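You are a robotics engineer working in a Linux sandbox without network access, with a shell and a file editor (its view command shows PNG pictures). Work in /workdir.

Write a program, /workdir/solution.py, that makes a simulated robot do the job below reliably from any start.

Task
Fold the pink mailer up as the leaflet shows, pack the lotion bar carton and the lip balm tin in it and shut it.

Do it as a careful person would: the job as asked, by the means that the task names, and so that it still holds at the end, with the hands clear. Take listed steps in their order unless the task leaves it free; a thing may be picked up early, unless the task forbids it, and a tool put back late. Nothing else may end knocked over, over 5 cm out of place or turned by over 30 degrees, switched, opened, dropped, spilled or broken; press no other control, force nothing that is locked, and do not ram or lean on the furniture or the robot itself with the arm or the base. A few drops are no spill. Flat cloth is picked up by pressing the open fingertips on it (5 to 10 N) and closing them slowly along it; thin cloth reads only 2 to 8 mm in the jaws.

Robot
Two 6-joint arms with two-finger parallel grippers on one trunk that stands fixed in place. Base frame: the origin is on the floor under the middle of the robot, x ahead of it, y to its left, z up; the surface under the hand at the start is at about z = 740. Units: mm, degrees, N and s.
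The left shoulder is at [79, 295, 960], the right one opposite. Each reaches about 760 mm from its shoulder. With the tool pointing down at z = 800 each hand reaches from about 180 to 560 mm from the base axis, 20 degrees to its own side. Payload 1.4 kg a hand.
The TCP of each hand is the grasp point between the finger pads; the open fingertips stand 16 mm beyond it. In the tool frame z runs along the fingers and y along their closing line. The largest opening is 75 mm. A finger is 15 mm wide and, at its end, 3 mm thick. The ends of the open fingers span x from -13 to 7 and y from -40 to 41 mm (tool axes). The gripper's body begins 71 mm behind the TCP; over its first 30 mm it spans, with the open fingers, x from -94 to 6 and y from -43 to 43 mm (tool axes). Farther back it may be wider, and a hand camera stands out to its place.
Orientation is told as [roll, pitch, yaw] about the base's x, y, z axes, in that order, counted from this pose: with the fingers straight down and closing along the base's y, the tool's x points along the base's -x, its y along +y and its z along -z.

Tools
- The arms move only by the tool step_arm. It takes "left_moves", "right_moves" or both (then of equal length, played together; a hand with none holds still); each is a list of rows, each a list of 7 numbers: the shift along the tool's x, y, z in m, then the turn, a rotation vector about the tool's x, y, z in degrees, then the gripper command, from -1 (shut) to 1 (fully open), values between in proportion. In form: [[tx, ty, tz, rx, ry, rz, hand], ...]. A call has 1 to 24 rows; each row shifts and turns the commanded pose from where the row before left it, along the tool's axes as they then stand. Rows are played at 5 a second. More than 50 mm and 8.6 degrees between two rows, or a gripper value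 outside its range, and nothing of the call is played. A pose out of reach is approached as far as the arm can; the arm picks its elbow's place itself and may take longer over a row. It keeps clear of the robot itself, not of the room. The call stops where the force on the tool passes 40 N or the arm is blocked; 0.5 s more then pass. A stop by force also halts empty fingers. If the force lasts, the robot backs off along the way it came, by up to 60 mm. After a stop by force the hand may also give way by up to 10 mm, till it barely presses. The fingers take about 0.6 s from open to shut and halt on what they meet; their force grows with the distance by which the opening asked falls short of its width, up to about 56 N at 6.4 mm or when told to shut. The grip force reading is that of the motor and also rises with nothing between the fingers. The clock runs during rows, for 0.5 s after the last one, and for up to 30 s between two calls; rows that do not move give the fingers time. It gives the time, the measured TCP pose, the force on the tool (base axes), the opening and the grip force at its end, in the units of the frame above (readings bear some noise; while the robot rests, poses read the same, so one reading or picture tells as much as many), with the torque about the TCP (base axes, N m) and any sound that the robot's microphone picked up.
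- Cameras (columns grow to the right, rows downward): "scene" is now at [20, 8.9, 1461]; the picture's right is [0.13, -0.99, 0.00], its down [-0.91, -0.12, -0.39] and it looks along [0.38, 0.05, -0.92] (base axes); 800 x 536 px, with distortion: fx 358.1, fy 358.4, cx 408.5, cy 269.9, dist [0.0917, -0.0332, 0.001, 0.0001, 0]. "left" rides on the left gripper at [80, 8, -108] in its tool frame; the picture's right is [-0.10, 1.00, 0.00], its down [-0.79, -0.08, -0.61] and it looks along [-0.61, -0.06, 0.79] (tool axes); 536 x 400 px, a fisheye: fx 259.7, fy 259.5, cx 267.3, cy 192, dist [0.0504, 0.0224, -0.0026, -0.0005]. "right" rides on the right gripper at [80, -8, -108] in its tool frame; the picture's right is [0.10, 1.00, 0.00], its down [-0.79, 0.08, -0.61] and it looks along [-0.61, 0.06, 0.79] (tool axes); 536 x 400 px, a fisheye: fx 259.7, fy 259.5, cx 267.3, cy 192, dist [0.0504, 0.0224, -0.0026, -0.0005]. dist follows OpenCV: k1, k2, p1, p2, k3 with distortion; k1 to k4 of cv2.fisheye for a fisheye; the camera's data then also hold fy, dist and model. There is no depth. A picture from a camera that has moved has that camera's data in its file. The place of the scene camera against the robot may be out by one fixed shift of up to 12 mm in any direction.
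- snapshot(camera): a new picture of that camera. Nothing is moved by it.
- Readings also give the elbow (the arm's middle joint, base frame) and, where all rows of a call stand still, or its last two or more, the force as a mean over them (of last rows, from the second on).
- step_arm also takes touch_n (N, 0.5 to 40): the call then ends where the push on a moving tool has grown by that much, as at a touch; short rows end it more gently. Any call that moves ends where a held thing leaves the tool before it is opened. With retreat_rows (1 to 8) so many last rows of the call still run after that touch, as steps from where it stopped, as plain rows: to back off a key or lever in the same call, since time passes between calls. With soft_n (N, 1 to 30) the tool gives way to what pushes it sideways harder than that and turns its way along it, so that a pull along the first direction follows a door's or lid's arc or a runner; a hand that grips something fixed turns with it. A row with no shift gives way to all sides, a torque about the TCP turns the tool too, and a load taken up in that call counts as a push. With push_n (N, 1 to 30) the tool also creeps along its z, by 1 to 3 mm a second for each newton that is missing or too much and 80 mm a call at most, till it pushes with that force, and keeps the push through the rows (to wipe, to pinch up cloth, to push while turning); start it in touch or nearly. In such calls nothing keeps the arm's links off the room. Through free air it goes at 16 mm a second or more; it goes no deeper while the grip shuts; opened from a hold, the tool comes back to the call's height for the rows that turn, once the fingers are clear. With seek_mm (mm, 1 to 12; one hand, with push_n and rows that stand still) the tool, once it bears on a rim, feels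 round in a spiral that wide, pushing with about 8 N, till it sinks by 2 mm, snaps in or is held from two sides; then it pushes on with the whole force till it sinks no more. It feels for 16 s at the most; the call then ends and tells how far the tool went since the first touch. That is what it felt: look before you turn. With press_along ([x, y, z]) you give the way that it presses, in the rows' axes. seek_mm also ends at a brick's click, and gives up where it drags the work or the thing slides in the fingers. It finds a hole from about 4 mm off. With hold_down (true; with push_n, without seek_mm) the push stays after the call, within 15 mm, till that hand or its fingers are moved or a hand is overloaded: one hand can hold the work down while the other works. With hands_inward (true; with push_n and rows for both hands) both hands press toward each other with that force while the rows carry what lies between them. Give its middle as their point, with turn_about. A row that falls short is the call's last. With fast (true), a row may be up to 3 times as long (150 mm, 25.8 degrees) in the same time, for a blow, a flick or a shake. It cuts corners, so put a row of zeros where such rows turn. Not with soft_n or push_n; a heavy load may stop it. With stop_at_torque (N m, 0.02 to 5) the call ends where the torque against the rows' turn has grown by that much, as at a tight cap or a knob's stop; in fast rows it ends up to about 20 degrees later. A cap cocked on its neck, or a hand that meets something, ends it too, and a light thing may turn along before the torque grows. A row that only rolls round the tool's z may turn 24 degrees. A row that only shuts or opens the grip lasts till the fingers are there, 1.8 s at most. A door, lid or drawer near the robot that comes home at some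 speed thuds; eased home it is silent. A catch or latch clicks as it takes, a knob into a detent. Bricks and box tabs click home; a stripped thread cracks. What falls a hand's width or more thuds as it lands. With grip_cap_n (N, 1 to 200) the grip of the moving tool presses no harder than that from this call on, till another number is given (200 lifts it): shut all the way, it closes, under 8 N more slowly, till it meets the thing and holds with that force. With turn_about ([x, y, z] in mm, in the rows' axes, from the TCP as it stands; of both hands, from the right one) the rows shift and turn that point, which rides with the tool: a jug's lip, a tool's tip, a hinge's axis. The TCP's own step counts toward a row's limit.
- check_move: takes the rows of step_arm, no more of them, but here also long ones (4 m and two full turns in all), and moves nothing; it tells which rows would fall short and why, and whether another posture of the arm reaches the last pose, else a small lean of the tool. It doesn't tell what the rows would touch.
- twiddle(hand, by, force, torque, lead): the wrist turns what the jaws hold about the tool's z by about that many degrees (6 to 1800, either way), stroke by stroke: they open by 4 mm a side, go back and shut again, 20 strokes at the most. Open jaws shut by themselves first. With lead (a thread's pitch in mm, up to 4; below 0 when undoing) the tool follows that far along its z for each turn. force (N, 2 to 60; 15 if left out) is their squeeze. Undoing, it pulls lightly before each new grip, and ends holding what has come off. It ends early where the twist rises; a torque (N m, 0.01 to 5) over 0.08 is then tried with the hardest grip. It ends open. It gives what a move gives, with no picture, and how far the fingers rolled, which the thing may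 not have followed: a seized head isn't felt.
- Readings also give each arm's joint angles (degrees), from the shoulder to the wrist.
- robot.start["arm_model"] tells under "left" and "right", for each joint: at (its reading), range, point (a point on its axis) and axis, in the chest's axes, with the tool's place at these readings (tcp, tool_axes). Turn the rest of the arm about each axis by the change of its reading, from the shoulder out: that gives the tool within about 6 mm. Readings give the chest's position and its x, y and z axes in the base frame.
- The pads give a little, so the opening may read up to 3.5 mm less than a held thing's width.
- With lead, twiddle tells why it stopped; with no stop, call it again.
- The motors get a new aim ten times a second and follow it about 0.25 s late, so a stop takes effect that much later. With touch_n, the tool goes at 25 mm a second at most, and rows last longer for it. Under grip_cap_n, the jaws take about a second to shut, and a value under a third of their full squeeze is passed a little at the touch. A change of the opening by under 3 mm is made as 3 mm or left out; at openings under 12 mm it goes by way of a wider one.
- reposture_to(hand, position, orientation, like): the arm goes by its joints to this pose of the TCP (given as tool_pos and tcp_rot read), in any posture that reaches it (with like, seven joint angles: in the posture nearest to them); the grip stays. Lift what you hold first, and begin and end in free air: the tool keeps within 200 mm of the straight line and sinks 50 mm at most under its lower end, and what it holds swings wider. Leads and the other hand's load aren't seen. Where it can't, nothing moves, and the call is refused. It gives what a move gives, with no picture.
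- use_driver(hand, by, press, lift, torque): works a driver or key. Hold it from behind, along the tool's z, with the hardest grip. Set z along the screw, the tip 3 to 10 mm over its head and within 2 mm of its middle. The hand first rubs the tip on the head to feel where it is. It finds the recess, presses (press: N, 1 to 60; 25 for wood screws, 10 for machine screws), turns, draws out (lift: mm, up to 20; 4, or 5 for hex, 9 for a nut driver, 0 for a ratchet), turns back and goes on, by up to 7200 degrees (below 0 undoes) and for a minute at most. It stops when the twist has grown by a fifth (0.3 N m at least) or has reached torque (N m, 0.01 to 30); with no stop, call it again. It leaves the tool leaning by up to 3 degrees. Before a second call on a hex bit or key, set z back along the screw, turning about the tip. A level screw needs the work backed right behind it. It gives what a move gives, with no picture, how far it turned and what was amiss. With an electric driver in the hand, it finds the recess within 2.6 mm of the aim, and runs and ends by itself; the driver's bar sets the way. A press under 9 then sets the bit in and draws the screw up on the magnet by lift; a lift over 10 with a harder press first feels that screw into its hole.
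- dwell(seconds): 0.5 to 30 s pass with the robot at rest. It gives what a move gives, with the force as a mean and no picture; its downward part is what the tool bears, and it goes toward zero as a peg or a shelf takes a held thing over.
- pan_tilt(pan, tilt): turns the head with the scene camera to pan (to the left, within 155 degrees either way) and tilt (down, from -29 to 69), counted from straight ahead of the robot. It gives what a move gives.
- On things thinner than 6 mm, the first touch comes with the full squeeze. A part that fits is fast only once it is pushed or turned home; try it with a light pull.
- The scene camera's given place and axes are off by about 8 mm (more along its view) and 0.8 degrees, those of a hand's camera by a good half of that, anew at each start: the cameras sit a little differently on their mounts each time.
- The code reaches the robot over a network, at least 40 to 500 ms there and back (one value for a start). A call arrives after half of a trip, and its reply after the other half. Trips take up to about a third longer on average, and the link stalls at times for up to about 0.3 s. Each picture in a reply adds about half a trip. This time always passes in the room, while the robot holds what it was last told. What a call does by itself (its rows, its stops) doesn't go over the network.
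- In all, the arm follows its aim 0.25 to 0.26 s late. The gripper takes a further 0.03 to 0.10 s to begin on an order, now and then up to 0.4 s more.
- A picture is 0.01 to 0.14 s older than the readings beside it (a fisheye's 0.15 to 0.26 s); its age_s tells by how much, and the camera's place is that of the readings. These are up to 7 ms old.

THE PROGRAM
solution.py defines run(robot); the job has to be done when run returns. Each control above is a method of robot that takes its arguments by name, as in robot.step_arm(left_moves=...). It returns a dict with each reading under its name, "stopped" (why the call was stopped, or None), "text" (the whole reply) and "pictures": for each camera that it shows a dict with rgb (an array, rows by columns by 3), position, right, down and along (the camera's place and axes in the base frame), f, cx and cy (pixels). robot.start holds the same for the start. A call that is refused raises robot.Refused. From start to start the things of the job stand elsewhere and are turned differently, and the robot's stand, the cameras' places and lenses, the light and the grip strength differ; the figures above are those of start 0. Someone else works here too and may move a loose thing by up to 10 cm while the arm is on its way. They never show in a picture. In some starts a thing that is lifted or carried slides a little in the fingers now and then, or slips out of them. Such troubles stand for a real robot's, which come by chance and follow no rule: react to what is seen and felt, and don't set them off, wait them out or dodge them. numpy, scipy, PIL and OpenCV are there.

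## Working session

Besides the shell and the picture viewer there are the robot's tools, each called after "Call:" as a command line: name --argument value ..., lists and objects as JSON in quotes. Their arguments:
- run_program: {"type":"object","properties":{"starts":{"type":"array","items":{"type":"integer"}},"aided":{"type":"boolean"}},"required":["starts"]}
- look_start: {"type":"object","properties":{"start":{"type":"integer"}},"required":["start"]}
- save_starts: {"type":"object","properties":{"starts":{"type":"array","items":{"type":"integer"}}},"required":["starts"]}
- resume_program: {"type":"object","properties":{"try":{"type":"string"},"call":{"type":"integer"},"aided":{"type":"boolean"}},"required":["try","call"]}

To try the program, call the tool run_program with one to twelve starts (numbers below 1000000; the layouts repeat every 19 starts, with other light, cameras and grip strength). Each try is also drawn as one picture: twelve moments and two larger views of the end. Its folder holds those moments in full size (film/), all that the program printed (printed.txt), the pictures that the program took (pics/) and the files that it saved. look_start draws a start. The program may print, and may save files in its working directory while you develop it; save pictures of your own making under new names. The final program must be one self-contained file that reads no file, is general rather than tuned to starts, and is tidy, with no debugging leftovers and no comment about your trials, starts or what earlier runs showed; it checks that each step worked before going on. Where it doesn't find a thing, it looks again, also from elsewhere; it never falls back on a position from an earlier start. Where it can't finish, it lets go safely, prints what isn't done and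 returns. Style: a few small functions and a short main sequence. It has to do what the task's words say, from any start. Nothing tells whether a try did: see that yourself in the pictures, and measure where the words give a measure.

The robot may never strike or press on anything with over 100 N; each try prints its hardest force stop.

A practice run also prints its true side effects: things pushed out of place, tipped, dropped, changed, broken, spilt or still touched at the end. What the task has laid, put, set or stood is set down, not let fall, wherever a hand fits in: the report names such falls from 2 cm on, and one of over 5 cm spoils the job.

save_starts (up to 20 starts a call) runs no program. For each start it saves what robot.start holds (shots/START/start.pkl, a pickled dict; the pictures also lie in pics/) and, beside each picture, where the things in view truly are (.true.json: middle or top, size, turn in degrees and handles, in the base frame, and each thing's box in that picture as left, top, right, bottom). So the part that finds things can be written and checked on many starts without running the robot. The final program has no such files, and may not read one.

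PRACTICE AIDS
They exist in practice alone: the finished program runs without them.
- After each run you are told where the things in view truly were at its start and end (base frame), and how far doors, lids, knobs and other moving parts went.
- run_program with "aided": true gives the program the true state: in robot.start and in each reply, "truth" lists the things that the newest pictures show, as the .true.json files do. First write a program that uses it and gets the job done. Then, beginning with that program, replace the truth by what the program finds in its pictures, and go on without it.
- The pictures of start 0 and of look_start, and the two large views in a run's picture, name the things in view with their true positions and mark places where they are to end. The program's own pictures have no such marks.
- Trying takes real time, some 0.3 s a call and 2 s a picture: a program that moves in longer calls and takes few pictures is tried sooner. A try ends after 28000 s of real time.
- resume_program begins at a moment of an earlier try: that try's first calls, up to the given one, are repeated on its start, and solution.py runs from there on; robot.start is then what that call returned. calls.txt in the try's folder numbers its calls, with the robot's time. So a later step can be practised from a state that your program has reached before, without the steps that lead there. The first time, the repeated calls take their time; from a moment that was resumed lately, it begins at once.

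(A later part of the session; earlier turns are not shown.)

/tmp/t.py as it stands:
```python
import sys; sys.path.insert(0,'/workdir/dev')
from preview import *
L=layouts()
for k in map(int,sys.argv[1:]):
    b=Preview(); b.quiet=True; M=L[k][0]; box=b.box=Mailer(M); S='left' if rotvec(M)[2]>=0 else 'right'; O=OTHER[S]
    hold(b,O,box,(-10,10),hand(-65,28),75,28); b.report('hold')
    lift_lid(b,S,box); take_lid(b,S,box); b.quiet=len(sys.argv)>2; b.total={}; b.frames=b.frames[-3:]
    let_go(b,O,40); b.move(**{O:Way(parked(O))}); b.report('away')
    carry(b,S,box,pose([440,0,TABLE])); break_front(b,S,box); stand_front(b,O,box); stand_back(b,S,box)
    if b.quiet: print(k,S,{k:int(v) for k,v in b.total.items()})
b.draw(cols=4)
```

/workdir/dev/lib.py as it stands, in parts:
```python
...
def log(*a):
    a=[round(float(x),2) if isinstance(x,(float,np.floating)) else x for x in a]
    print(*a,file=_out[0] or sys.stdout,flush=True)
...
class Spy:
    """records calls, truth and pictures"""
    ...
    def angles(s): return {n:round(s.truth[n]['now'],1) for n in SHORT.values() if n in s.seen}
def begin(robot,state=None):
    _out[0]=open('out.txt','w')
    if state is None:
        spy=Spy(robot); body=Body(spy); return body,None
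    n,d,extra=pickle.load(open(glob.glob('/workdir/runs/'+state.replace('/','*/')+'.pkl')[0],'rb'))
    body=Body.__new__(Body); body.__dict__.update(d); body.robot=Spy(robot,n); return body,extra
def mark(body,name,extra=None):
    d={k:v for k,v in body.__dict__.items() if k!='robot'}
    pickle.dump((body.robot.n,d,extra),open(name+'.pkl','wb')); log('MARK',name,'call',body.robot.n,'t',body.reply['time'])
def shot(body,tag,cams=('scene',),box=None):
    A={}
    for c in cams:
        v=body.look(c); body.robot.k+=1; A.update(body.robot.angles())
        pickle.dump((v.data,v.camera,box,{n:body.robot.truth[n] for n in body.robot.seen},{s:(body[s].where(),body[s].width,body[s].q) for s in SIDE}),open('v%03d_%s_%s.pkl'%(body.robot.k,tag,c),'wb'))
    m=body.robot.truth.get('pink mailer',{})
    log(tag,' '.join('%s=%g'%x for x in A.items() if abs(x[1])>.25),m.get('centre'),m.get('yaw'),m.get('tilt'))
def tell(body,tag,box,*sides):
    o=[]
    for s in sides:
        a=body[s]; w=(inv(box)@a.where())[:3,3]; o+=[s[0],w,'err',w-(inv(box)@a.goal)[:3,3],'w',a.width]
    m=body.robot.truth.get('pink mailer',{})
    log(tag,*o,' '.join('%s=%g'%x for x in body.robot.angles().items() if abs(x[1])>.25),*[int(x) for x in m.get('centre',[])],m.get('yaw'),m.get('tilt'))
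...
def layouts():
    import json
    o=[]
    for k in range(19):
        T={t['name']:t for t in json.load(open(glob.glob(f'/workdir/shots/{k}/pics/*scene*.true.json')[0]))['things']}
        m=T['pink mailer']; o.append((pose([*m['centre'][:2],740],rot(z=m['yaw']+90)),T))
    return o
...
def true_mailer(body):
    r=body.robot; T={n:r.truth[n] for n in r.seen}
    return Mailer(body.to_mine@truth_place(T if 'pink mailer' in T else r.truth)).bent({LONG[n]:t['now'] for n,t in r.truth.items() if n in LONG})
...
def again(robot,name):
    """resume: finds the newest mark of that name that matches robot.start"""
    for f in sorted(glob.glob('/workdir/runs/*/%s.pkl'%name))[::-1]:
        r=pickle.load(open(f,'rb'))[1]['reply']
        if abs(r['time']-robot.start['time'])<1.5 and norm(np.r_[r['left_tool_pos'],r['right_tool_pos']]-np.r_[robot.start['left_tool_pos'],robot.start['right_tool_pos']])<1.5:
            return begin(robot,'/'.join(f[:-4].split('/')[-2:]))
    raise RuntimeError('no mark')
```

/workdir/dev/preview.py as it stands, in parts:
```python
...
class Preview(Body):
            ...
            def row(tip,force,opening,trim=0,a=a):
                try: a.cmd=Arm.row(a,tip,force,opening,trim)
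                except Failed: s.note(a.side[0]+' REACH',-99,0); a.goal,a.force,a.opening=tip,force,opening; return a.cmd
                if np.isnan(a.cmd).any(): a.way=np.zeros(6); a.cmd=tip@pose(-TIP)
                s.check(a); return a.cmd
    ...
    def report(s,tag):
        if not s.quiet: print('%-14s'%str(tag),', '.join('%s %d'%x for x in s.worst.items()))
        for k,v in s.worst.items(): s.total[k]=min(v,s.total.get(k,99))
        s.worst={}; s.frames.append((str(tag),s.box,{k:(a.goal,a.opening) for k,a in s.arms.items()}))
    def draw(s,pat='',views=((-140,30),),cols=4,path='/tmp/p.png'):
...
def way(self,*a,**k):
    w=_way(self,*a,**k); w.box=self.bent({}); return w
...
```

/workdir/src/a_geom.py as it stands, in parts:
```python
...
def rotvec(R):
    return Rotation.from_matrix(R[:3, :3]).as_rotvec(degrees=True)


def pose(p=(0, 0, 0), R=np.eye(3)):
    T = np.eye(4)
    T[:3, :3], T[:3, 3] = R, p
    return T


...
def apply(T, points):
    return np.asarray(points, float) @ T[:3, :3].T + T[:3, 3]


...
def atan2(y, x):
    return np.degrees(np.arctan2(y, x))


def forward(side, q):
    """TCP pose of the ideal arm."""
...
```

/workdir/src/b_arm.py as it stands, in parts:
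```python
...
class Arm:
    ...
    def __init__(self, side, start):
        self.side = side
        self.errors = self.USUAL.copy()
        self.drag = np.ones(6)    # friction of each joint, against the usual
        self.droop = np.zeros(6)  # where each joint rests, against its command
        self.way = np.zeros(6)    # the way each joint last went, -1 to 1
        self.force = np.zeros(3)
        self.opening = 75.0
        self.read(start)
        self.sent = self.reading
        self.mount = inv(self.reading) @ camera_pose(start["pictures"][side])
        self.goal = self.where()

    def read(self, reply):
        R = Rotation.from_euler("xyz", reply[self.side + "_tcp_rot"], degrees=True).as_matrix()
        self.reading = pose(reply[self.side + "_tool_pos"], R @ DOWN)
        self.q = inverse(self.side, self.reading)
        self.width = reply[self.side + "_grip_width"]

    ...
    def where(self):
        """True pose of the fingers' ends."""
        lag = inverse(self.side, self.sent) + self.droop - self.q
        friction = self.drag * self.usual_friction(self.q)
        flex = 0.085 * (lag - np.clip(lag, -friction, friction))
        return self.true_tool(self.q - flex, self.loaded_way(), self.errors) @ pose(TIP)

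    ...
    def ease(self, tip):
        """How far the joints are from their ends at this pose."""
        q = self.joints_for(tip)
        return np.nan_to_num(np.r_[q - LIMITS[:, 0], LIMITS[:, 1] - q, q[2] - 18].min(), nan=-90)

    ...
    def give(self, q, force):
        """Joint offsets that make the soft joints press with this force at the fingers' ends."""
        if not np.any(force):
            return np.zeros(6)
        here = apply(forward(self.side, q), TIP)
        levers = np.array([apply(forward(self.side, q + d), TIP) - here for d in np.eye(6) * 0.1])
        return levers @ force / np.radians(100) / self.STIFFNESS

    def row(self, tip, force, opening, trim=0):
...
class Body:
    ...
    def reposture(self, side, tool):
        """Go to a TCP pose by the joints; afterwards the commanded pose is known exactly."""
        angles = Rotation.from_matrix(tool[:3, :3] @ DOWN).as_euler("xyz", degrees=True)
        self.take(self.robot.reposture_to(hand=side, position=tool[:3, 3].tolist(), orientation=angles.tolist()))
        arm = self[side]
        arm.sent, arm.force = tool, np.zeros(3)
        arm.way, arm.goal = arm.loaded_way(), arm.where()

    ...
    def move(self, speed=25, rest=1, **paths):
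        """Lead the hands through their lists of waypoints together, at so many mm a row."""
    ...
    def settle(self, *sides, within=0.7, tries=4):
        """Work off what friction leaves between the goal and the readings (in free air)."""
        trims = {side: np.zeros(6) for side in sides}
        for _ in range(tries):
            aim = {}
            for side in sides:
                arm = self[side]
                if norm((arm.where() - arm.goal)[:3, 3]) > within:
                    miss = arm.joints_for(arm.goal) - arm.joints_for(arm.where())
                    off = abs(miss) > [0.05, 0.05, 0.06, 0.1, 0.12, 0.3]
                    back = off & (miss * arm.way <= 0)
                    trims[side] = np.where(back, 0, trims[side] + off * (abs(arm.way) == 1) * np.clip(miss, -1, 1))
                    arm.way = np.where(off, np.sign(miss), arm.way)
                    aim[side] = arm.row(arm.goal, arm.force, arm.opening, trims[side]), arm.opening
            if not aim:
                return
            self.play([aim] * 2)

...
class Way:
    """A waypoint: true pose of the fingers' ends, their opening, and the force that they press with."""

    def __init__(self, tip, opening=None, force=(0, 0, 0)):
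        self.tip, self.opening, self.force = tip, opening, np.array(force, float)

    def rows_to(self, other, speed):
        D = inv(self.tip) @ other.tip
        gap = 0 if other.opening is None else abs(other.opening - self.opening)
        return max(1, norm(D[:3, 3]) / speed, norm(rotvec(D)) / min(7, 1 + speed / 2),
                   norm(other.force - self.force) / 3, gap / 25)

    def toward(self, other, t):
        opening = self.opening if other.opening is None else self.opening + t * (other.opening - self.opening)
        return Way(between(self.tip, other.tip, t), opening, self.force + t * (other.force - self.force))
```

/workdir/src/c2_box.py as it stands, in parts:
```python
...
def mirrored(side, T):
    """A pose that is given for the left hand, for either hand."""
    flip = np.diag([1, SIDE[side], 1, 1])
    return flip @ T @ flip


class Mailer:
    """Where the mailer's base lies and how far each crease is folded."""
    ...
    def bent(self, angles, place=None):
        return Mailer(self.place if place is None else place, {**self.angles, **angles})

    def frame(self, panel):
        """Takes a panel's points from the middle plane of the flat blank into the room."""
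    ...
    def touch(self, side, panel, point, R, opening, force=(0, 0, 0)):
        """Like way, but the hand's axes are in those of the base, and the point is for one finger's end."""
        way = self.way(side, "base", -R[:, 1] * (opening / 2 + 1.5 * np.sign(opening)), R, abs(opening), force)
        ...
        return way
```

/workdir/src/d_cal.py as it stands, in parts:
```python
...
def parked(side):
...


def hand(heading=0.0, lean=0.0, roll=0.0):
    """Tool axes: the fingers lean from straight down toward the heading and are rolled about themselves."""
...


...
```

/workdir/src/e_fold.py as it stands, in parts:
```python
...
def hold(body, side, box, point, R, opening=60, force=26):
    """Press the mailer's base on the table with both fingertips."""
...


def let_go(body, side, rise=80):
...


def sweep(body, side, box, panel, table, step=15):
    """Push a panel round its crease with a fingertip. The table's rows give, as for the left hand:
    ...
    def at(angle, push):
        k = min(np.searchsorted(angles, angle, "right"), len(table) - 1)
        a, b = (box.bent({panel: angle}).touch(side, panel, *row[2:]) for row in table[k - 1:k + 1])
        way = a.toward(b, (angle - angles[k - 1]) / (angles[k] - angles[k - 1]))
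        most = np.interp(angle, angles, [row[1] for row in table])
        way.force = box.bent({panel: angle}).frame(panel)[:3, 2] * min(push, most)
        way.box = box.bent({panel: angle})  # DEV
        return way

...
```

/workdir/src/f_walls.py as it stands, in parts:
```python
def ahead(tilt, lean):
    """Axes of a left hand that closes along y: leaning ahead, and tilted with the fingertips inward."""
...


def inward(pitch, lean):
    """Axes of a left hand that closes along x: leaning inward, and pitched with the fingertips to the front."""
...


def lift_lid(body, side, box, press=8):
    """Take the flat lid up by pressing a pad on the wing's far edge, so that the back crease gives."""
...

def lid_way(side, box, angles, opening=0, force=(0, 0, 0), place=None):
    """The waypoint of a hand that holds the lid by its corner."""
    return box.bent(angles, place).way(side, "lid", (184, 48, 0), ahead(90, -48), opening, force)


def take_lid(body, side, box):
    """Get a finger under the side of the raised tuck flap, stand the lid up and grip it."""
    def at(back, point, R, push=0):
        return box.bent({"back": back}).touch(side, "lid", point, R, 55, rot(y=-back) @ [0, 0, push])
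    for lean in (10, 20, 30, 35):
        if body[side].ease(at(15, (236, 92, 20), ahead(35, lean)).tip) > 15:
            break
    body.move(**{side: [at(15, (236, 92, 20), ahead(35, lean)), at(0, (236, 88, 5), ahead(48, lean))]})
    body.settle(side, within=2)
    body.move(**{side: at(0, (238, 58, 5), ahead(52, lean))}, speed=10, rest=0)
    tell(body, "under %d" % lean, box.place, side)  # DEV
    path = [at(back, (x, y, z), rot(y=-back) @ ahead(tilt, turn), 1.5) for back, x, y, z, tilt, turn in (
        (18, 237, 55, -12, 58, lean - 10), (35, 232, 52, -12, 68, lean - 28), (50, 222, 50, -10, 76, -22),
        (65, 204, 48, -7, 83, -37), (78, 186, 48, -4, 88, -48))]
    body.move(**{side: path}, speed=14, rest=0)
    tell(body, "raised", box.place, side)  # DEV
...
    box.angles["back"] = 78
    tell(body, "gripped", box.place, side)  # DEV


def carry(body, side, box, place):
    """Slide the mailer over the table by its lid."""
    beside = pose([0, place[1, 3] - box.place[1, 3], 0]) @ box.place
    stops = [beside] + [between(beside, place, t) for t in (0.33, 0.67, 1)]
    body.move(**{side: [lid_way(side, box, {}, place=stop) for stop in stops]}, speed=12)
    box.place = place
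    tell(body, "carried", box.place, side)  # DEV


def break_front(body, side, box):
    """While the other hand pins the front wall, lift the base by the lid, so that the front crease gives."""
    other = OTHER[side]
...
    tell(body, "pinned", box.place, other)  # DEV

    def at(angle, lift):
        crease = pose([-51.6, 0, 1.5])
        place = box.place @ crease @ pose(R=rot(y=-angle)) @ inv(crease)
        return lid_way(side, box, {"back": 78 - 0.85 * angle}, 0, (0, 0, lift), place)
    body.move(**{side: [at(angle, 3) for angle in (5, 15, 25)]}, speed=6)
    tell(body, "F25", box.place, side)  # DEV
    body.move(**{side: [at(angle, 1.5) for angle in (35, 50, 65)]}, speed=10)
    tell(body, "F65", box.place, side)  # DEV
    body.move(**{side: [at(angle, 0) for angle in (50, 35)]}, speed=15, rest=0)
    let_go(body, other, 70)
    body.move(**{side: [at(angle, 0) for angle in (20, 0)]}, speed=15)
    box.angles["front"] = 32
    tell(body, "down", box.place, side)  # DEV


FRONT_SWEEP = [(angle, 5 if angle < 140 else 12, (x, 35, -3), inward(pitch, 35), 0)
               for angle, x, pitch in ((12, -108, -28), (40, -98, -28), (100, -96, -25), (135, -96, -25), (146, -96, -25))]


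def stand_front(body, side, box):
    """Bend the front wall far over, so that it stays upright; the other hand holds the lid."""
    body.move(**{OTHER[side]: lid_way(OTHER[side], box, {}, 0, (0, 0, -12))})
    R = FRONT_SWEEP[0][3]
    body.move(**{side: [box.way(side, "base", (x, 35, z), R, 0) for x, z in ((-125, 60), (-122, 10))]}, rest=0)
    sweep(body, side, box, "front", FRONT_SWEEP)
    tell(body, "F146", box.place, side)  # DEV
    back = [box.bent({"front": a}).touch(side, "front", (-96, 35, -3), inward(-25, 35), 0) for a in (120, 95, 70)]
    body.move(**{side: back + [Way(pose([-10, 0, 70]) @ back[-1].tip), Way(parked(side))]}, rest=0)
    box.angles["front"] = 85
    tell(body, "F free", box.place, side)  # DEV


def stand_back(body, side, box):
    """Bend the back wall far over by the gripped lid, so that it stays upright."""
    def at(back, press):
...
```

Call:
resume_program --try "050_start7" --call 55 --aided true

```text
start 7: the program ran to its end; ended at 147 s after 29 calls; force stops 0; side effects: mailer front is still touched; mailer lid is still touched; mailer flap is still touched; picture: runs/053_start7/film.png
truly, at the start (base frame, mm): pink mailer middle [451.0, -112.0, 741.0], turned -119.0 degrees; lotion bar carton middle [564.0, 212.0, 749.0], turned -99.0 degrees; pink mailer inside top [454.0, -114.0, 743.0], turned -119.0 degrees; lip balm tin middle [575.0, -368.0, 748.0], turned -84.0 degrees; pink mailer right inner wall middle [360.0, -274.0, 741.0], turned to -0.0 degrees (shut 90.0, open 0.0); pink mailer right wall top middle [376.0, -245.0, 741.0], turned to -0.0 degrees (shut 90.0, open 0.0); pink mailer right outer wall middle [393.0, -216.0, 741.0], turned to -0.0 degrees (shut 90.0, open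 0.0); pink mailer right back ear middle [469.0, -245.0, 741.0], turned to 0.0 degrees (shut 90.0, open 0.0)
truly, at the end (base frame, mm): pink mailer middle [428.0, 3.0, 742.0], turned -90.0 degrees; lotion bar carton middle [571.0, 232.0, 749.0], turned -115.0 degrees; pink mailer inside top [432.0, 3.0, 743.0], turned -90.0 degrees; pink mailer front wall middle [346.0, 3.0, 741.0], turned to 0.3 degrees (shut 90.0, open 0.0); pink mailer right lid wing middle [511.0, -97.0, 848.0], turned to 1.1 degrees (shut 90.0, open 0.0); pink mailer tuck flap middle [527.0, 2.0, 923.0], turned to -0.6 degrees (shut 90.0, open 0.0); pink mailer lid middle [511.0, 2.0, 848.0], turned to 9.4 degrees (shut 90.0, open 0.0); pink mailer left front ear middle [347.0, 110.0, 741.0], turned to 0.0 degrees (shut 90.0, open 0.0); pink mailer left outer wall middle [428.0, 122.0, 742.0], turned to 0.0 degrees (shut 90.0, open 0.0); pink mailer back wall middle [490.0, 3.0, 771.0], turned to 68.4 degrees (shut 90.0, open 0.0); pink mailer right back ear middle [490.0, -105.0, 769.0], turned to -0.0 degrees (shut 90.0, open 0.0); pink mailer right front ear middle [347.0, -105.0, 742.0], turned to 0.3 degrees (shut 90.0, open 0.0); pink mailer left wall top middle [428.0, 156.0, 742.0], turned to 0.0 degrees (shut 90.0, open 0.0); pink mailer left lid wing middle [512.0, 102.0, 848.0], turned to 0.0 degrees (shut 90.0, open 0.0); pink mailer left back ear middle [490.0, 110.0, 769.0], turned to 0.0 degrees (shut 90.0, open 0.0); pink mailer left inner wall middle [428.0, 188.0, 742.0], turned to 0.0 degrees (shut 90.0, open 0.0)
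truly, parts that move: pink mailer right inner wall turns from 90 (shut) to 0 (open) degrees: -0 at the start, -0 to -0 on the way, 0 at the end; pink mailer right wall top turns from 90 (shut) to 0 (open) degrees: -0 at the start, -0 to -0 on the way, 0 at the end; pink mailer right outer wall turns from 90 (shut) to 0 (open) degrees: -0 at the start, -0 to 0.3 on the way, 0.3 at the end; pink mailer right back ear turns from 90 (shut) to 0 (open) degrees: 0 at the start, 0 to 0 on the way, -0 at the end; pink mailer right front ear turns from 90 (shut) to 0 (open) degrees: -0 at the start, -0 to 0.3 on the way, 0.3 at the end; pink mailer right lid wing turns from 90 (shut) to 0 (open) degrees: 0 at the start, 0 to 9.9 on the way, 1.1 at the end; pink mailer back wall turns from 90 (shut) to 0 (open) degrees: -0 at the start, -0 to 73.3 on the way, 68.4 at the end; pink mailer front wall turns from 90 (shut) to 0 (open) degrees: 0 at the start, 0 to 1.3 on the way, 0.3 at the end
```

```bash
cd /workdir; for d in $(ls -d runs/* | tail -1); do echo $d; cut -c1-200 $d/out.txt; done
```

```text
runs/053_start7
held l [-12.2  32.3   8.6] err [-0.2  2.3  5.1] w 75.0  451 -112 741 -119.0 0
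in 25 r [178.9 -88.9   6.7] err [ 3.5 -3.3  0.1] w 50.8  451 -112 741 -119.0 0
up20 r [169.9 -88.9  50.6] err [ 4.4 -3.3 -3.5] w 50.8 B=11.3 lid=10.6 Rw=7.4 451 -112 741 -119.0 0
up42 r [129.3 -88.3 107.5] err [ 4.4 -2.7 -1.2] w 50.5 B=38.3 lid=14.2 Rw=9.9 451 -112 741 -119.0 0
off r [167.8 -90.9  89.2] err [ 4.2 -1.1  0.7] w 49.9 B=11.5 Rw=1.1 451 -112 741 -119.0 0
lifted B=11.5 Rw=1.1 [451.0, -112.0, 741.0] -119.0 0
MARK lifted call 69 t 110.8
under 10 r [235.6 -40.   29. ] err [-2.4  0.1 -0.4] w 56.1 B=11.5 Rw=1.1 451 -112 741 -119.0 0
raised r [ 55.7 -43.1 143.3] err [0.6 3.9 5.1] w 56.1 B=73.1 lid=9.4 Rw=1.1 451 -112 741 -119.0 0
gripped r [ 84.2 -44.  135.6] err [5.1 4.  4.6] w 2.2 B=73.3 lid=6.2 tuck=-0.7 Rw=1.1 451 -112 741 -119.0 0
taken F=0.4 B=71 lid=6.8 tuck=-0.7 Rw=1.1 [445.0, -111.0, 742.0] -120.0 0
carried r [ 84.  -44.7 136.5] err [4.9 3.3 5.5] w 2.2 F=1.3 B=67.9 lid=9.5 tuck=-0.6 Rfe=0.3 Ro=0.3 Rw=1.1 432 3 743 -91.0 1
carried F=1.3 B=68 lid=9.4 tuck=-0.6 Rfe=0.3 Ro=0.3 Rw=1.1 [428.0, 3.0, 742.0] -90.0 1
MARK carried call 82 t 140.6
[434.1   0.4 740. ] [ 0.   0.  -0.6]
  TEXT left hand out of reach, approached as far as the arm can: row 9 (row 9: the arm would meet the robot's body; short by 11.0 mm and 2.0 degrees)
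  STOP a row fell short
^^^^^
  File "solution.py", line 13, in run
    break_front(body,S,box); shot(body,'broken',('scene',O),box.place); mark(body,'broken',(box,S))
    ~~~~~~~~~~~^^^^^^^^^^^^
  File "/workdir/src/f_walls.py", line 77, in break_front
    hold(body, other, box, (-72, 35), hand(0, 32), 60, 23)
    ~~~~^^^^^^^^^^^^^^^^^^^^^^^^^^^^^^^^^^^^^^^^^^^^^^^^^^
  File "/workdir/src/e_fold.py", line 9, in hold
    body.move(**{side: [box.way(side, "base", (x, y, 2), R, opening, (0, 0, -f)) for f in (0, force)]}, speed=4)
    ~~~~~~~~~^^^^^^^^^^^^^^^^^^^^^^^^^^^^^^^^^^^^^^^^^^^^^^^^^^^^^^^^^^^^^^^^^^^^^^^^^^^^^^^^^^^^^^^^^^^^^^^^^^^
  File "/workdir/src/b_arm.py", line 162, in move
    self.play(aims + aims[-1:] * rest)
    ~~~~~~~~~^^^^^^^^^^^^^^^^^^^^^^^^^
  File "/workdir/src/b_arm.py", line 145, in play
    raise Failed("a move ended early: %s" % stop)
lib.Failed: a move ended early: a row fell short
```

```bash
cd /workdir; sed -i 's/(-72, 35), hand(0, 32), 60, 23)/(-70, 25), inward(-15, 22), 0, 23)/' src/f_walls.py; python /tmp/t.py 3 | cut -c1-150 | head -6
cat > solution.py <<'EOF'
import sys; sys.path.insert(0,'/workdir/dev')
from lib import *
@quiet
def run(robot):
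    body,(box,S)=again(robot,'carried'); O=OTHER[S]; shot(body,'go')
    box.place=true_mailer(body).place; log(box.place[:3,3],rotvec(box.place))
    break_front(body,S,box); shot(body,'broken',('scene',O),box.place); mark(body,'broken',(box,S))
    box.place=true_mailer(body).place
    stand_front(body,O,box); shot(body,'front',('scene',),box.place); mark(body,'front',(box,S))
    box.place=true_mailer(body).place
    stand_back(body,S,box); shot(body,'back',('scene',S),box.place); mark(body,'back',(box,S))
EOF
```

```text
away           hands 42, r tip/base -29, hands* 39
carried        far -589, l J3 0, l J4 3
pinned         r tip/front -22
F25            l J3 3, l J4 5, far -587, r tip/front -21
F65            
down           far -589, l tip/lid -27, l tip/tuck -5, l finger/lid -10, l finger/tuck -27, l J3 0, l J4 3
```

Call:
resume_program --try "053_start7" --call 82 --aided true

```text
start 7: the program ran to its end; ended at 141 s after 0 calls; force stops 0; side effects: mailer lid is still touched; mailer flap is still touched; picture: runs/054_start7/film.png
truly, at the start (base frame, mm): pink mailer middle [451.0, -112.0, 741.0], turned -119.0 degrees; lotion bar carton middle [564.0, 212.0, 749.0], turned -99.0 degrees; pink mailer inside top [454.0, -114.0, 743.0], turned -119.0 degrees; lip balm tin middle [575.0, -368.0, 748.0], turned -84.0 degrees; pink mailer right inner wall middle [360.0, -274.0, 741.0], turned to -0.0 degrees (shut 90.0, open 0.0); pink mailer right wall top middle [376.0, -245.0, 741.0], turned to -0.0 degrees (shut 90.0, open 0.0); pink mailer right outer wall middle [393.0, -216.0, 741.0], turned to -0.0 degrees (shut 90.0, open 0.0); pink mailer right back ear middle [469.0, -245.0, 741.0], turned to 0.0 degrees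 (shut 90.0, open 0.0)
truly, at the end (base frame, mm): pink mailer middle [428.0, 3.0, 742.0], turned -90.0 degrees; lotion bar carton middle [571.0, 232.0, 749.0], turned -115.0 degrees; pink mailer inside top [432.0, 3.0, 744.0], turned -90.0 degrees; pink mailer right lid wing middle [511.0, -97.0, 849.0], turned to 1.1 degrees (shut 90.0, open 0.0); pink mailer tuck flap middle [528.0, 2.0, 923.0], turned to -0.6 degrees (shut 90.0, open 0.0); pink mailer lid middle [512.0, 2.0, 848.0], turned to 9.4 degrees (shut 90.0, open 0.0); pink mailer back wall middle [491.0, 2.0, 771.0], turned to 68.0 degrees (shut 90.0, open 0.0); pink mailer right back ear middle [490.0, -105.0, 770.0], turned to -0.0 degrees (shut 90.0, open 0.0); pink mailer left lid wing middle [513.0, 102.0, 848.0], turned to 0.0 degrees (shut 90.0, open 0.0); pink mailer right outer wall middle [428.0, -116.0, 742.0], turned to 0.3 degrees (shut 90.0, open 0.0); pink mailer right wall top middle [428.0, -150.0, 742.0], turned to 0.0 degrees (shut 90.0, open 0.0); pink mailer left back ear middle [491.0, 110.0, 770.0], turned to 0.0 degrees (shut 90.0, open 0.0); pink mailer right inner wall middle [428.0, -183.0, 743.0], turned to 0.0 degrees (shut 90.0, open 0.0); pink mailer right front ear middle [347.0, -104.0, 742.0], turned to 0.3 degrees (shut 90.0, open 0.0); pink mailer front wall middle [347.0, 3.0, 742.0], turned to 1.3 degrees (shut 90.0, open 0.0); pink mailer left outer wall middle [429.0, 122.0, 742.0], turned to 0.0 degrees (shut 90.0, open 0.0)
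truly, parts that move: pink mailer right inner wall turns from 90 (shut) to 0 (open) degrees: -0 at the start, -0 to -0 on the way, 0 at the end; pink mailer right wall top turns from 90 (shut) to 0 (open) degrees: -0 at the start, -0 to -0 on the way, 0 at the end; pink mailer right outer wall turns from 90 (shut) to 0 (open) degrees: -0 at the start, -0 to 0.3 on the way, 0.3 at the end; pink mailer right back ear turns from 90 (shut) to 0 (open) degrees: 0 at the start, 0 to 0 on the way, -0 at the end; pink mailer right front ear turns from 90 (shut) to 0 (open) degrees: -0 at the start, -0 to 0.3 on the way, 0.3 at the end; pink mailer right lid wing turns from 90 (shut) to 0 (open) degrees: 0 at the start, 0 to 9.9 on the way, 1.1 at the end; pink mailer back wall turns from 90 (shut) to 0 (open) degrees: -0 at the start, -0 to 73.3 on the way, 68 at the end; pink mailer front wall turns from 90 (shut) to 0 (open) degrees: 0 at the start, 0 to 1.3 on the way, 1.3 at the end
Traceback (most recent call last):
  File "/workdir/dev/lib.py", line 107, in run
    try: f(robot)
         ~^^^^^^^
  File "solution.py", line 5, in run
    body,(box,S)=again(robot,'carried'); O=OTHER[S]; shot(body,'go')
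                 ~~~~~^^^^^^^^^^^^^^^^^
  File "/workdir/dev/lib.py", line 117, in again
    raise RuntimeError('no mark')
RuntimeError: no mark
```

```bash
cd /workdir; for d in $(ls -d runs/* | tail -1); do echo $d; cut -c1-200 $d/out.txt; done
```

```text
runs/054_start7cut: runs/054_start7/out.txt: No such file or directory
```

```bash
cd /workdir; sed -i "s/\['right_tool_pos'\]\])<1.5/['right_tool_pos']])<12/" dev/lib.py; cat > /tmp/t2.py <<'EOF'
import sys; sys.path.insert(0,'/workdir/dev')
from preview import *
b=Preview(); a=b['left']
for X,Y in ((440,0),(440,30),(420,0)):
  for B in (78,90,100):
    print(X,Y,B,[int(a.ease(Mailer(pose([X,Y,TABLE])).bent({'back':B}).way('left','lid',(x,y,0),ahead(90,f)).tip)) for x,y,f in ((184,48,-48),(184,48,-38),(184,55,-30),(165,62,-35),(165,62,-45))])
EOF
python /tmp/t2.py
```

```text
440 0 78 [2, 21, 27, 28, 17]
440 0 90 [40, 39, 30, 35, 45]
440 0 100 [53, 43, 34, 38, 49]
440 30 78 [5, 17, 24, 23, 15]
440 30 90 [38, 38, 29, 34, 43]
440 30 100 [51, 41, 31, 36, 47]
420 0 78 [16, 28, 27, 32, 24]
420 0 90 [44, 39, 31, 35, 46]
420 0 100 [54, 43, 34, 39, 50]
```

Call:
resume_program --try "053_start7" --call 82 --aided true

```text
start 7: the program ran to its end; ended at 201 s after 34 calls; force stops 0; side effects: mailer lid is still touched; mailer flap is still touched; picture: runs/055_start7/film.png
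truly, at the start (base frame, mm): pink mailer middle [451.0, -112.0, 741.0], turned -119.0 degrees; lotion bar carton middle [564.0, 212.0, 749.0], turned -99.0 degrees; pink mailer inside top [454.0, -114.0, 743.0], turned -119.0 degrees; lip balm tin middle [575.0, -368.0, 748.0], turned -84.0 degrees; pink mailer right inner wall middle [360.0, -274.0, 741.0], turned to -0.0 degrees (shut 90.0, open 0.0); pink mailer right wall top middle [376.0, -245.0, 741.0], turned to -0.0 degrees (shut 90.0, open 0.0); pink mailer right outer wall middle [393.0, -216.0, 741.0], turned to -0.0 degrees (shut 90.0, open 0.0); pink mailer right back ear middle [469.0, -245.0, 741.0], turned to 0.0 degrees (shut 90.0, open 0.0)
truly, at the end (base frame, mm): pink mailer middle [359.0, -15.0, 744.0], turned -94.0 degrees; lotion bar carton middle [571.0, 232.0, 749.0], turned -115.0 degrees; pink mailer inside top [362.0, -16.0, 746.0], turned -94.0 degrees; lip balm tin middle [575.0, -368.0, 748.0], turned -84.0 degrees; pink mailer right lid wing middle [453.0, -123.0, 837.0], turned to 1.1 degrees (shut 90.0, open 0.0); pink mailer tuck flap middle [466.0, -25.0, 914.0], turned to -0.4 degrees (shut 90.0, open 0.0); pink mailer lid middle [461.0, -24.0, 838.0], turned to 48.1 degrees (shut 90.0, open 0.0); pink mailer back wall middle [434.0, -21.0, 769.0], turned to 31.8 degrees (shut 90.0, open 0.0); pink mailer right back ear middle [424.0, -128.0, 767.0], turned to -0.0 degrees (shut 90.0, open 0.0); pink mailer left lid wing middle [468.0, 75.0, 839.0], turned to 0.0 degrees (shut 90.0, open 0.0); pink mailer right outer wall middle [349.0, -134.0, 744.0], turned to 0.5 degrees (shut 90.0, open 0.0); pink mailer left back ear middle [441.0, 86.0, 769.0], turned to -0.0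 degrees (shut 90.0, open 0.0); pink mailer right wall top middle [347.0, -168.0, 744.0], turned to 0.0 degrees (shut 90.0, open 0.0); pink mailer right inner wall middle [344.0, -201.0, 744.0], turned to 0.0 degrees (shut 90.0, open 0.0); pink mailer front wall middle [285.0, -10.0, 759.0], turned to 48.2 degrees (shut 90.0, open 0.0); pink mailer right front ear middle [278.0, -117.0, 757.0], turned to 0.3 degrees (shut 90.0, open 0.0)
truly, parts that move: pink mailer right inner wall turns from 90 (shut) to 0 (open) degrees: -0 at the start, -0 to -0 on the way, 0 at the end; pink mailer right wall top turns from 90 (shut) to 0 (open) degrees: -0 at the start, -0 to -0 on the way, 0 at the end; pink mailer right outer wall turns from 90 (shut) to 0 (open) degrees: -0 at the start, -0 to 0.8 on the way, 0.5 at the end; pink mailer right back ear turns from 90 (shut) to 0 (open) degrees: 0 at the start, 0 to 0 on the way, -0 at the end; pink mailer right lid wing turns from 90 (shut) to 0 (open) degrees: 1.1 at the start, 1.1 to 1.1 on the way, 1.1 at the end; pink mailer tuck flap turns from 90 (shut) to 0 (open) degrees: -0.6 at the start, -0.6 to -0.4 on the way, -0.4 at the end; pink mailer lid turns from 90 (shut) to 0 (open) degrees: 9.4 at the start, -4.9 to 101.9 on the way, 48.1 at the end; pink mailer back wall turns from 90 (shut) to 0 (open) degrees: 68 at the start, 31.4 to 68.5 on the way, 31.8 at the end
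```

```bash
cd /workdir; for d in $(ls -d runs/* | tail -1); do echo $d; cut -c1-200 $d/out.txt; done
```

```text
runs/055_start7
go F=1.3 B=68 lid=9.4 tuck=-0.6 Rfe=0.3 Ro=0.3 Rw=1.1 [428.0, 3.0, 742.0] -90.0 1
[434.1   0.4 740. ] [ 0.   0.  -0.6]
pinned l [-70.3  28.4   3.4] err [-0.3  3.4 -0.1] w 0.0 F=0.3 B=68.5 lid=9.4 tuck=-0.6 Rfe=0.3 Rw=1.1 428 3 742 -90.0 0
F25 r [ 62.4 -44.9 179.3] err [1.5 3.1 3.2] w 2.2 F=22.7 B=58.4 lid=0.6 tuck=-0.6 Lo=2.5 Rfe=0.3 Rw=1.1 424 3 762 -90.0 23
F65 r [  1.8 -44.9 225.8] err [ 4.6  3.1 -1.5] w 2.2 F=55.9 B=37.9 lid=-4.9 tuck=-0.6 Lo=2.7 Rfe=0.3 Rw=1.1 405 3 785 -90.0 56
down r [ 82.  -47.7 135.3] err [2.9 0.3 4.3] w 2.2 F=25.7 B=68.1 lid=9 tuck=-0.6 Lfe=0.4 Lo=0.7 Rfe=0.3 Rw=1.1 422 0 742 -91.0 1
broken F=25.7 B=67.9 lid=9 tuck=-0.6 Lfe=0.4 Lo=0.7 Rfe=0.3 Rw=1.1 [422.0, 0.0, 742.0] -91.0 1
MARK broken call 92 t 161.7
  sweep 27 12 f 0.0 l [-111.4   35.5  -14.4] err [ -8.7   0.5 -11.4] w 0.0 F=25.1 B=54.6 lid=26.2 tuck=-0.6 Lfe=0.4 Lo=0.6 Rfe=0.3 Ro=0.5 Rw=1.1 417 -1 741 -91.0 0
  sweep 27 16 f 2.3 l [-111.5   35.2  -11.5] err [-9.   0.2 -8.5] w 0.0 F=28.9 B=54.5 lid=26.3 tuck=-0.6 Lfe=0.4 Lo=0.6 Rfe=0.3 Rw=1.1 417 -1 741 -91.0 0
  sweep 31 32 f 4.0 l [-105.2   32.1   -2.2] err [-4.2 -2.9  0.8] w 0.0 F=38.7 B=52.5 lid=29.2 tuck=-0.6 Lfe=0.4 Lo=0.5 Rfe=0.3 Rw=1.1 422 -5 741 -92.0 0
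  sweep 47 52 f 3.8 l [-100.    30.4    0.5] err [-2.3 -4.6  3.5] w 0.0 F=51.8 B=50.8 lid=31.9 tuck=-0.6 Lfe=0.4 Lo=0.4 Rfe=0.3 Rw=1.1 426 -7 742 -92.0 0
  sweep 67 73 f 3.1 l [-100.4   30.5    2.1] err [-3.3 -4.5  5.1] w 0.0 F=67.8 B=50.7 lid=32 tuck=-0.6 Lfe=0.4 Lo=0.4 Rfe=0.3 Rw=1.1 426 -7 742 -92.0 0
  sweep 88 85 f 2.1 l [-99.   30.7  -5.3] err [-2.6 -4.3 -2.3] w 0.0 F=70.9 B=55.3 lid=32.2 tuck=-0.6 Lfe=0.4 Lo=1 Rfe=0.3 Rw=1.1 427 -7 746 -92.0 5
  sweep 100 89 f 2.6 l [-92.1  31.1 -11.6] err [ 3.9 -3.9 -8.6] w 0.0 F=76.5 B=52.9 lid=32.3 tuck=-0.6 Lfe=0.4 Lo=0.9 Rfe=0.3 Rw=1.1 427 -7 744 -93.0 2
  sweep 104 95 f 4.3 l [-90.4  33.3 -10.6] err [ 5.6 -1.7 -7.6] w 0.0 F=77.2 B=54.3 lid=32.6 tuck=-0.6 Lfe=0.4 Lo=0.8 Rfe=0.3 Rw=1.1 428 -6 745 -93.0 4
  sweep 110 101 f 5.0 l [-88.3  34.2 -10. ] err [ 7.7 -0.8 -7. ] w 0.0 F=78.9 B=53.6 lid=33.2 tuck=-0.6 Lfe=0.4 Lo=0.9 Rfe=0.3 Rw=1.1 430 -6 745 -93.0 4
  sweep 116 106 f 5.0 l [-84.5  35.5 -10.7] err [11.5  0.5 -7.7] w 0.0 F=79.2 B=53.7 lid=33.4 tuck=-0.6 Lfe=0.4 Lo=0.9 Rfe=0.3 Rw=1.1 431 -6 745 -93.0 4
  sweep 121 110 f 5.0 l [-80.5  35.8 -11.3] err [15.5  0.8 -8.3] w 0.0 F=81.6 B=51.9 lid=33.4 tuck=-0.6 Lfe=0.4 Lo=0.9 Rfe=0.3 Rw=1.1 431 -6 743 -94.0 2
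  sweep 125 116 f 5.0 l [-76.4  36.8 -10.1] err [19.6  1.8 -7.1] w 0.0 F=84.1 B=50 lid=33.4 tuck=-0.6 Lfe=0.4 Lo=0.9 Rfe=0.3 Rw=1.1 431 -6 741 -94.0 0
  sweep 131 123 f 5.0 l [-73.4  38.3  -9.6] err [22.6  3.3 -6.6] w 0.0 F=85.5 B=50 lid=33.4 tuck=-0.6 Lfe=0.4 Lo=0.9 Rw=1.1 431 -6 741 -94.0 0
  sweep 138 134 f 6.3 l [-69.9  40.9  -5.7] err [26.1  5.9 -2.7] w 0.0 F=86.6 B=49.7 lid=33.8 tuck=-0.6 Lfe=0.4 Lo=0.8 Rw=1.1 433 -5 741 -94.0 0
  sweep 146 150 f 6.9 l [-66.   43.2   0.4] err [30.   8.2  3.4] w 0.0 F=88.1 B=49.5 lid=34.2 tuck=-0.6 Lfe=0.4 Lo=0.7 Rw=1.1 434 -6 741 -94.0 0
F146 l [-39.4  43.2   9.2] err [-23.    8.2 -19.6] w 0.0 F=88.1 B=49.5 lid=34.2 tuck=-0.6 Lfe=0.4 Lo=0.7 Rw=1.1 434 -6 741 -94.0 0
F free l [-132.4  402.3  189.1] err [ 3.8  2.9 -0.9] w 0.0 F=48.7 B=42.9 lid=36.8 tuck=-0.6 Rfe=0.3 Rw=1.1 407 -12 742 -93.0 0
front F=48.7 B=42.9 lid=36.8 tuck=-0.6 Rfe=0.3 Rw=1.1 [407.0, -12.0, 742.0] -93.0 0
MARK front call 111 t 190.0
B146 r [-42.  -63.8  83.3] err [-12.4 -15.8 -16.8] w 2.2 F=48.3 B=31.4 lid=101.9 tuck=-0.6 Rfe=0.3 Ro=0.8 Rw=1.1 285 -20 760 -95.0 21
B87 r [ 56.4 -53.5 124.6] err [-2.2 -5.5 -9.1] w 2.2 F=48.2 B=31.8 lid=48.6 tuck=-0.4 Rfe=0.3 Ro=0.5 Rw=1.1 361 -15 745 -94.0 6
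back F=48.2 B=31.8 lid=48.2 tuck=-0.4 Rfe=0.3 Ro=0.5 Rw=1.1 [359.0, -15.0, 744.0] -94.0 6
MARK back call 116 t 200.4
```

```bash
cd /workdir; python - <<'EOF'
s=open('src/b_arm.py').read()
s=s.replace('''        """Joint offsets that make the soft joints press with this force at the fingers' ends."""
        if not np.any(force):
            return np.zeros(6)
        here = apply(forward(self.side, q), TIP)
        levers = np.array([apply(forward(self.side, q + d), TIP) - here for d in np.eye(6) * 0.1])
        return levers @ force / np.radians(100) / self.STIFFNESS
''','''        """Joint offsets that make the soft joints press with this force and torque at the fingers' ends."""
        if not np.any(force):
            return np.zeros(6)
        here = forward(self.side, q) @ pose(TIP)
        moved = [forward(self.side, q + d) @ pose(TIP) for d in np.eye(6) * 0.1]
        levers = np.array([np.r_[(T - here)[:3, 3], np.radians(rotvec(T @ inv(here)))] for T in moved])
        return levers @ force / np.radians(100) / self.STIFFNESS
''')
s=s.replace("self.force = np.zeros(3)","self.force = np.zeros(6)").replace("tool, np.zeros(3)","tool, np.zeros(6)")
s=s.replace('''and the force that they press with."""''','''and the force (N, then N mm) that they press with."""''')
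s=s.replace("tip, opening, np.array(force, float)","tip, opening, np.r_[force, np.zeros(6 - len(force))]")
s=s.replace("norm(other.force - self.force) / 3","norm((other.force - self.force)[:3]) / 3")
s=s.replace("aim[side] = arm.row(arm.goal, arm.force,","aim[side] = arm.row(arm.goal, arm.force,")
open('src/b_arm.py','w').write(s)
s=open('src/e_fold.py').read()
s=s.replace("way.force = box.bent","way.force[:3] = box.bent")
open('src/e_fold.py','w').write(s)
s=open('dev/lib.py').read()
s=s.replace("body.robot=Spy(robot,n); return","body.robot=Spy(robot,n)\n    for a in body.arms.values(): a.force=np.r_[a.force,np.zeros(6)][:6]\n    return")
open('dev/lib.py','w').write(s)
s=open('src/f_walls.py').read()
i=s.index('def lid_way'); j=s.index('def take_lid')
s=s[:i]+'''def lid_way(box, back, lid=0, place=None, force=(0, 0, 0)):
    """The waypoint of the hand that grips the lid."""
    way = Way(box.bent({"back": back, "lid": lid}, place).frame("lid") @ box.grip, 0, force)
    way.box = box.bent({"back": back, "lid": lid}, place)  # DEV
    return way


'''+s[j:]
s=s.replace('''    body.move(**{side: lid_way(side, box, {"back": 78})}, speed=6, rest=3)
    box.angles["back"] = 78
''','''    box.grip = mirrored(side, pose([182, 50, 0], ahead(90, -38)))
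    body.move(**{side: lid_way(box, 78, 8)}, speed=6, rest=3)
    x, y, z = (inv(box.frame("base")) @ body[side].where())[:3, 3]
    box.grip[:2, 3] = 51.6 + np.hypot(x - 51.6, z), y
''').replace("(65, 204, 48, -7, 83, -37), (78, 186, 48, -4, 88, -48)","(66, 202, 50, -7, 83, -32), (82, 180, 52, -4, 88, -38)")
s=s.replace("lid_way(side, box, {}, place=stop)","lid_way(box, 75, 10, stop)")
i=s.index('def break_front')
s=s[:i]+'''def break_front(body, side, box):
    """While the other hand pins the front wall, lift the base by the lid, so that the front crease gives."""
    def at(angle, lift):
        crease = pose([-51.6, 0, 1.5])
        place = box.place @ crease @ pose(R=rot(y=-angle)) @ inv(crease)
        return lid_way(box, 78 - 0.7 * angle, 5 - angle / 6, place, (0, 0, lift))
    body.move(**{side: [at(angle, 2) for angle in (5, 15, 25, 35, 50, 65)]}, speed=10)
    tell(body, "F65", box.place, side)  # DEV
    body.move(**{side: [at(angle, 0) for angle in (50, 35, 20)] + [at(0, -2)]}, speed=15)
    tell(body, "down", box.place, side)  # DEV


def stand_back(body, side, box, goal=147):
    """Bend the back wall far over by the gripped lid, so that it stays upright."""
    arm = body[side]

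    def at(back, push):
        lid = np.interp(back, (80, 100, 150), (5, -5, -38))
        wall = box.bent({"back": back}).frame("back")
        way = lid_way(box, back, lid)
        force = push * wall[:3, 2]
        way.force = np.r_[force, np.cross(apply(wall, [112.7, 0, 0]) - way.tip[:3, 3], force) * abs(wall[:3, 1]) + 28 * min(push, 7) * wall[:3, 1]]
        return way

    def measured():
        x, _, z = apply(inv(box.frame("base")) @ arm.where() @ inv(box.grip), [112.7, box.grip[1, 3], 0])
        return atan2(z, x - 51.6)
    back, push = 80, 4
    for _ in range(12):
        aim = min(back + 14, goal)
        body.move(**{side: at(aim, push)}, speed=6)
        back = measured()
        tell(body, "  back %d %d f %.1f" % (aim, back, push), box.place, side)  # DEV
        push = np.clip(push + 0.25 * (aim - back), 2, 14)
        if back > goal - 3:
            break
    tell(body, "B146", box.place, side)  # DEV
    body.move(**{side: [at(135, 2)] + [lid_way(box, back, lid) for back, lid in ((120, -25), (105, -20), (88, -15))]}, speed=8)
    box.angles.update(back=86, lid=-15)
    tell(body, "B87", box.place, side)  # DEV


def release_lid(body, side):
    arm = body[side]
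    body.move(**{side: [Way(arm.goal, 40), Way(arm.goal @ pose([0, 0, -70]))]}, speed=15, rest=0)


FRONT_SWEEP = [(angle, 6 if angle < 140 else 12, (x, -65, -3), inward(pitch, 38), 0)
               for angle, x, pitch in ((6, -110, -28), (40, -98, -28), (100, -96, -25), (135, -96, -25), (146, -96, -25))]


def stand_front(body, side, box):
    """Bend the front wall far over, so that it stays upright."""
    hold(body, OTHER[side], box, (0, 146), inward(0, 32), 60, 23)
    R = FRONT_SWEEP[0][3]
    body.move(**{side: [box.way(side, "base", (x, -65, z), R, 0) for x, z in ((-125, 60), (-122, 6))]}, rest=0)
    tell(body, "before F", box.place, side)  # DEV
    sweep(body, side, box, "front", FRONT_SWEEP)
    tell(body, "F146", box.place, side)  # DEV
    back = [box.bent({"front": a}).touch(side, "front", *FRONT_SWEEP[-1][2:]) for a in (120, 95, 70)]
    body.move(**{side: back + [Way(pose([-10, 0, 70]) @ back[-1].tip)]}, rest=0)
    box.angles["front"] = 85
    tell(body, "F free", box.place, side)  # DEV
'''
open('src/f_walls.py','w').write(s)
EOF
cat > /tmp/t.py <<'EOF'
import sys; sys.path.insert(0,'/workdir/dev')
from preview import *
L=layouts()
for k in map(int,sys.argv[1:]):
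    b=Preview(); b.quiet=True; M=L[k][0]; box=b.box=Mailer(M); S='left' if rotvec(M)[2]>=0 else 'right'; O=OTHER[S]
    hold(b,O,box,(-12,30),hand(-65,33),75,23); b.report('hold')
    lift_lid(b,S,box); take_lid(b,S,box); b.quiet=len(sys.argv)>2;  b.frames=b.frames[-1:]
    let_go(b,O,40); b.move(**{O:Way(parked(O))}); b.report('away')
    carry(b,S,box,pose([445,0,TABLE])); hold(b,O,box,(-72,30),inward(-20,25),0,23); break_front(b,S,box); stand_back(b,S,box); release_lid(b,S); let_go(b,O); b.report('free'); box.angles['front']=15; stand_front(b,O,box)
    if b.quiet: print(k,S,{k:int(v) for k,v in b.total.items() if 'tip/' not in k and 'finger/' not in k})
b.draw(cols=4)
EOF
python /tmp/t.py 3 | cut -c1-170;  python /tmp/t.py 0 4 7 8
```

```text
away           r tip/base -31
carried        far -573
F65            l finger/lid -5, l finger/tuck -12, l finger/left wing -1, r tip/front -23, far -572
down           l tip/lid -28, l tip/tuck -3, l finger/lid -10, l finger/tuck -22, l finger/left wing -4, far -577, r tip/front -23
B146           r tip/front -23, hands 42
B87            hands 46, r tip/front -23, far -603, l J3 9, l J4 8
free           l J3 0, l J4 1, far -603, r tip/front -23, l REACH -99
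before F       l J4 3, far -588, l tip/left wing -7
F146           r tip/front -20, hands* 52, r finger/front 0, hands 24
F free         hands 32, r tip/front -17, l finger/left front ear 0
0 left {'far': -603, 'hands': 24, 'l J3': 0, 'l J4': 1, 'l REACH': -99, 'hands*': 52}
4 right {'far': -685, 'hands': 19, 'r J3': 0, 'r J4': 1, 'r REACH': -99, 'hands*': 51}
7 right {'far': -685, 'hands': 19, 'r J3': 0, 'r J4': 1, 'r REACH': -99, 'hands*': 51}
8 left {'far': -706, 'hands': 24, 'l J3': 0, 'l J4': 1, 'l REACH': -99, 'hands*': 52}
```

```bash
cd /workdir; python - <<'EOF'
s=open('src/f_walls.py').read()
s=s.replace("(105, -20), (88, -15))","(105, -20), (90, -12))")
s=s.replace('''def release_lid(body, side):
    arm = body[side]
    body.move(**{side: [Way(arm.goal, 40), Way(arm.goal @ pose([0, 0, -70]))]}, speed=15, rest=0)''','''def release_lid(body, side):
    goal = body[side].goal
    body.move(**{side: [Way(goal, 40), Way(pose([0, 100 * SIDE[side], 10]) @ goal)]}, speed=15, rest=0)''')
s=s.replace("(x, -65,","(x, -55,").replace("(0, 146), inward(0, 32)","(0, 160), inward(0, 32)")
open('src/f_walls.py','w').write(s)
EOF
sed -i 's/445,0,TABLE/435,0,TABLE/' /tmp/t.py; python /tmp/t.py 3 | cut -c1-170 | tail -5
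cat > solution.py <<'EOF'
import sys; sys.path.insert(0,'/workdir/dev')
from lib import *
@quiet
def run(robot):
    body,(box,S)=again(robot,'lifted'); O=OTHER[S]
    take_lid(body,S,box); log(box.grip[:3,3]); let_go(body,O,40)
    body.move(**{O:Way(parked(O))}); body.move(**{S:lid_way(box,75,10,pose([435,-70,TABLE],rot(z=-12)))},speed=12); box.place=pose([435,-70,TABLE],rot(z=-12))
    carry(body,S,box,pose([440,0,TABLE])); shot(body,'carried',('scene',),box.place)
    box.place=true_mailer(body).place; log(box.place[:3,3],rotvec(box.place))
    hold(body,O,box,(-72,30),inward(-20,25),0,23); shot(body,'pinned'); box.place=true_mailer(body).place; mark(body,'pinned',(box,S))
    break_front(body,S,box); shot(body,'broken',('scene',O),box.place); mark(body,'broken',(box,S))
    stand_back(body,S,box); release_lid(body,S); let_go(body,O); shot(body,'back',('scene',S,O),box.place); mark(body,'back',(box,S))
    box.place=true_mailer(body).place
    stand_front(body,O,box); shot(body,'front',('scene',),box.place); mark(body,'front',(box,S))
EOF
```

```text
B87            hands 46, r tip/front -23, far -572
free           far -572, r tip/front -23, l J4 9
before F       l tip/left inner -8, r plate 32, r plate* 31
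F146           l tip/left inner -8, r tip/front -20, r finger/front 0, hands 46
F free         hands 52, r tip/front -17, l tip/left inner -8
```

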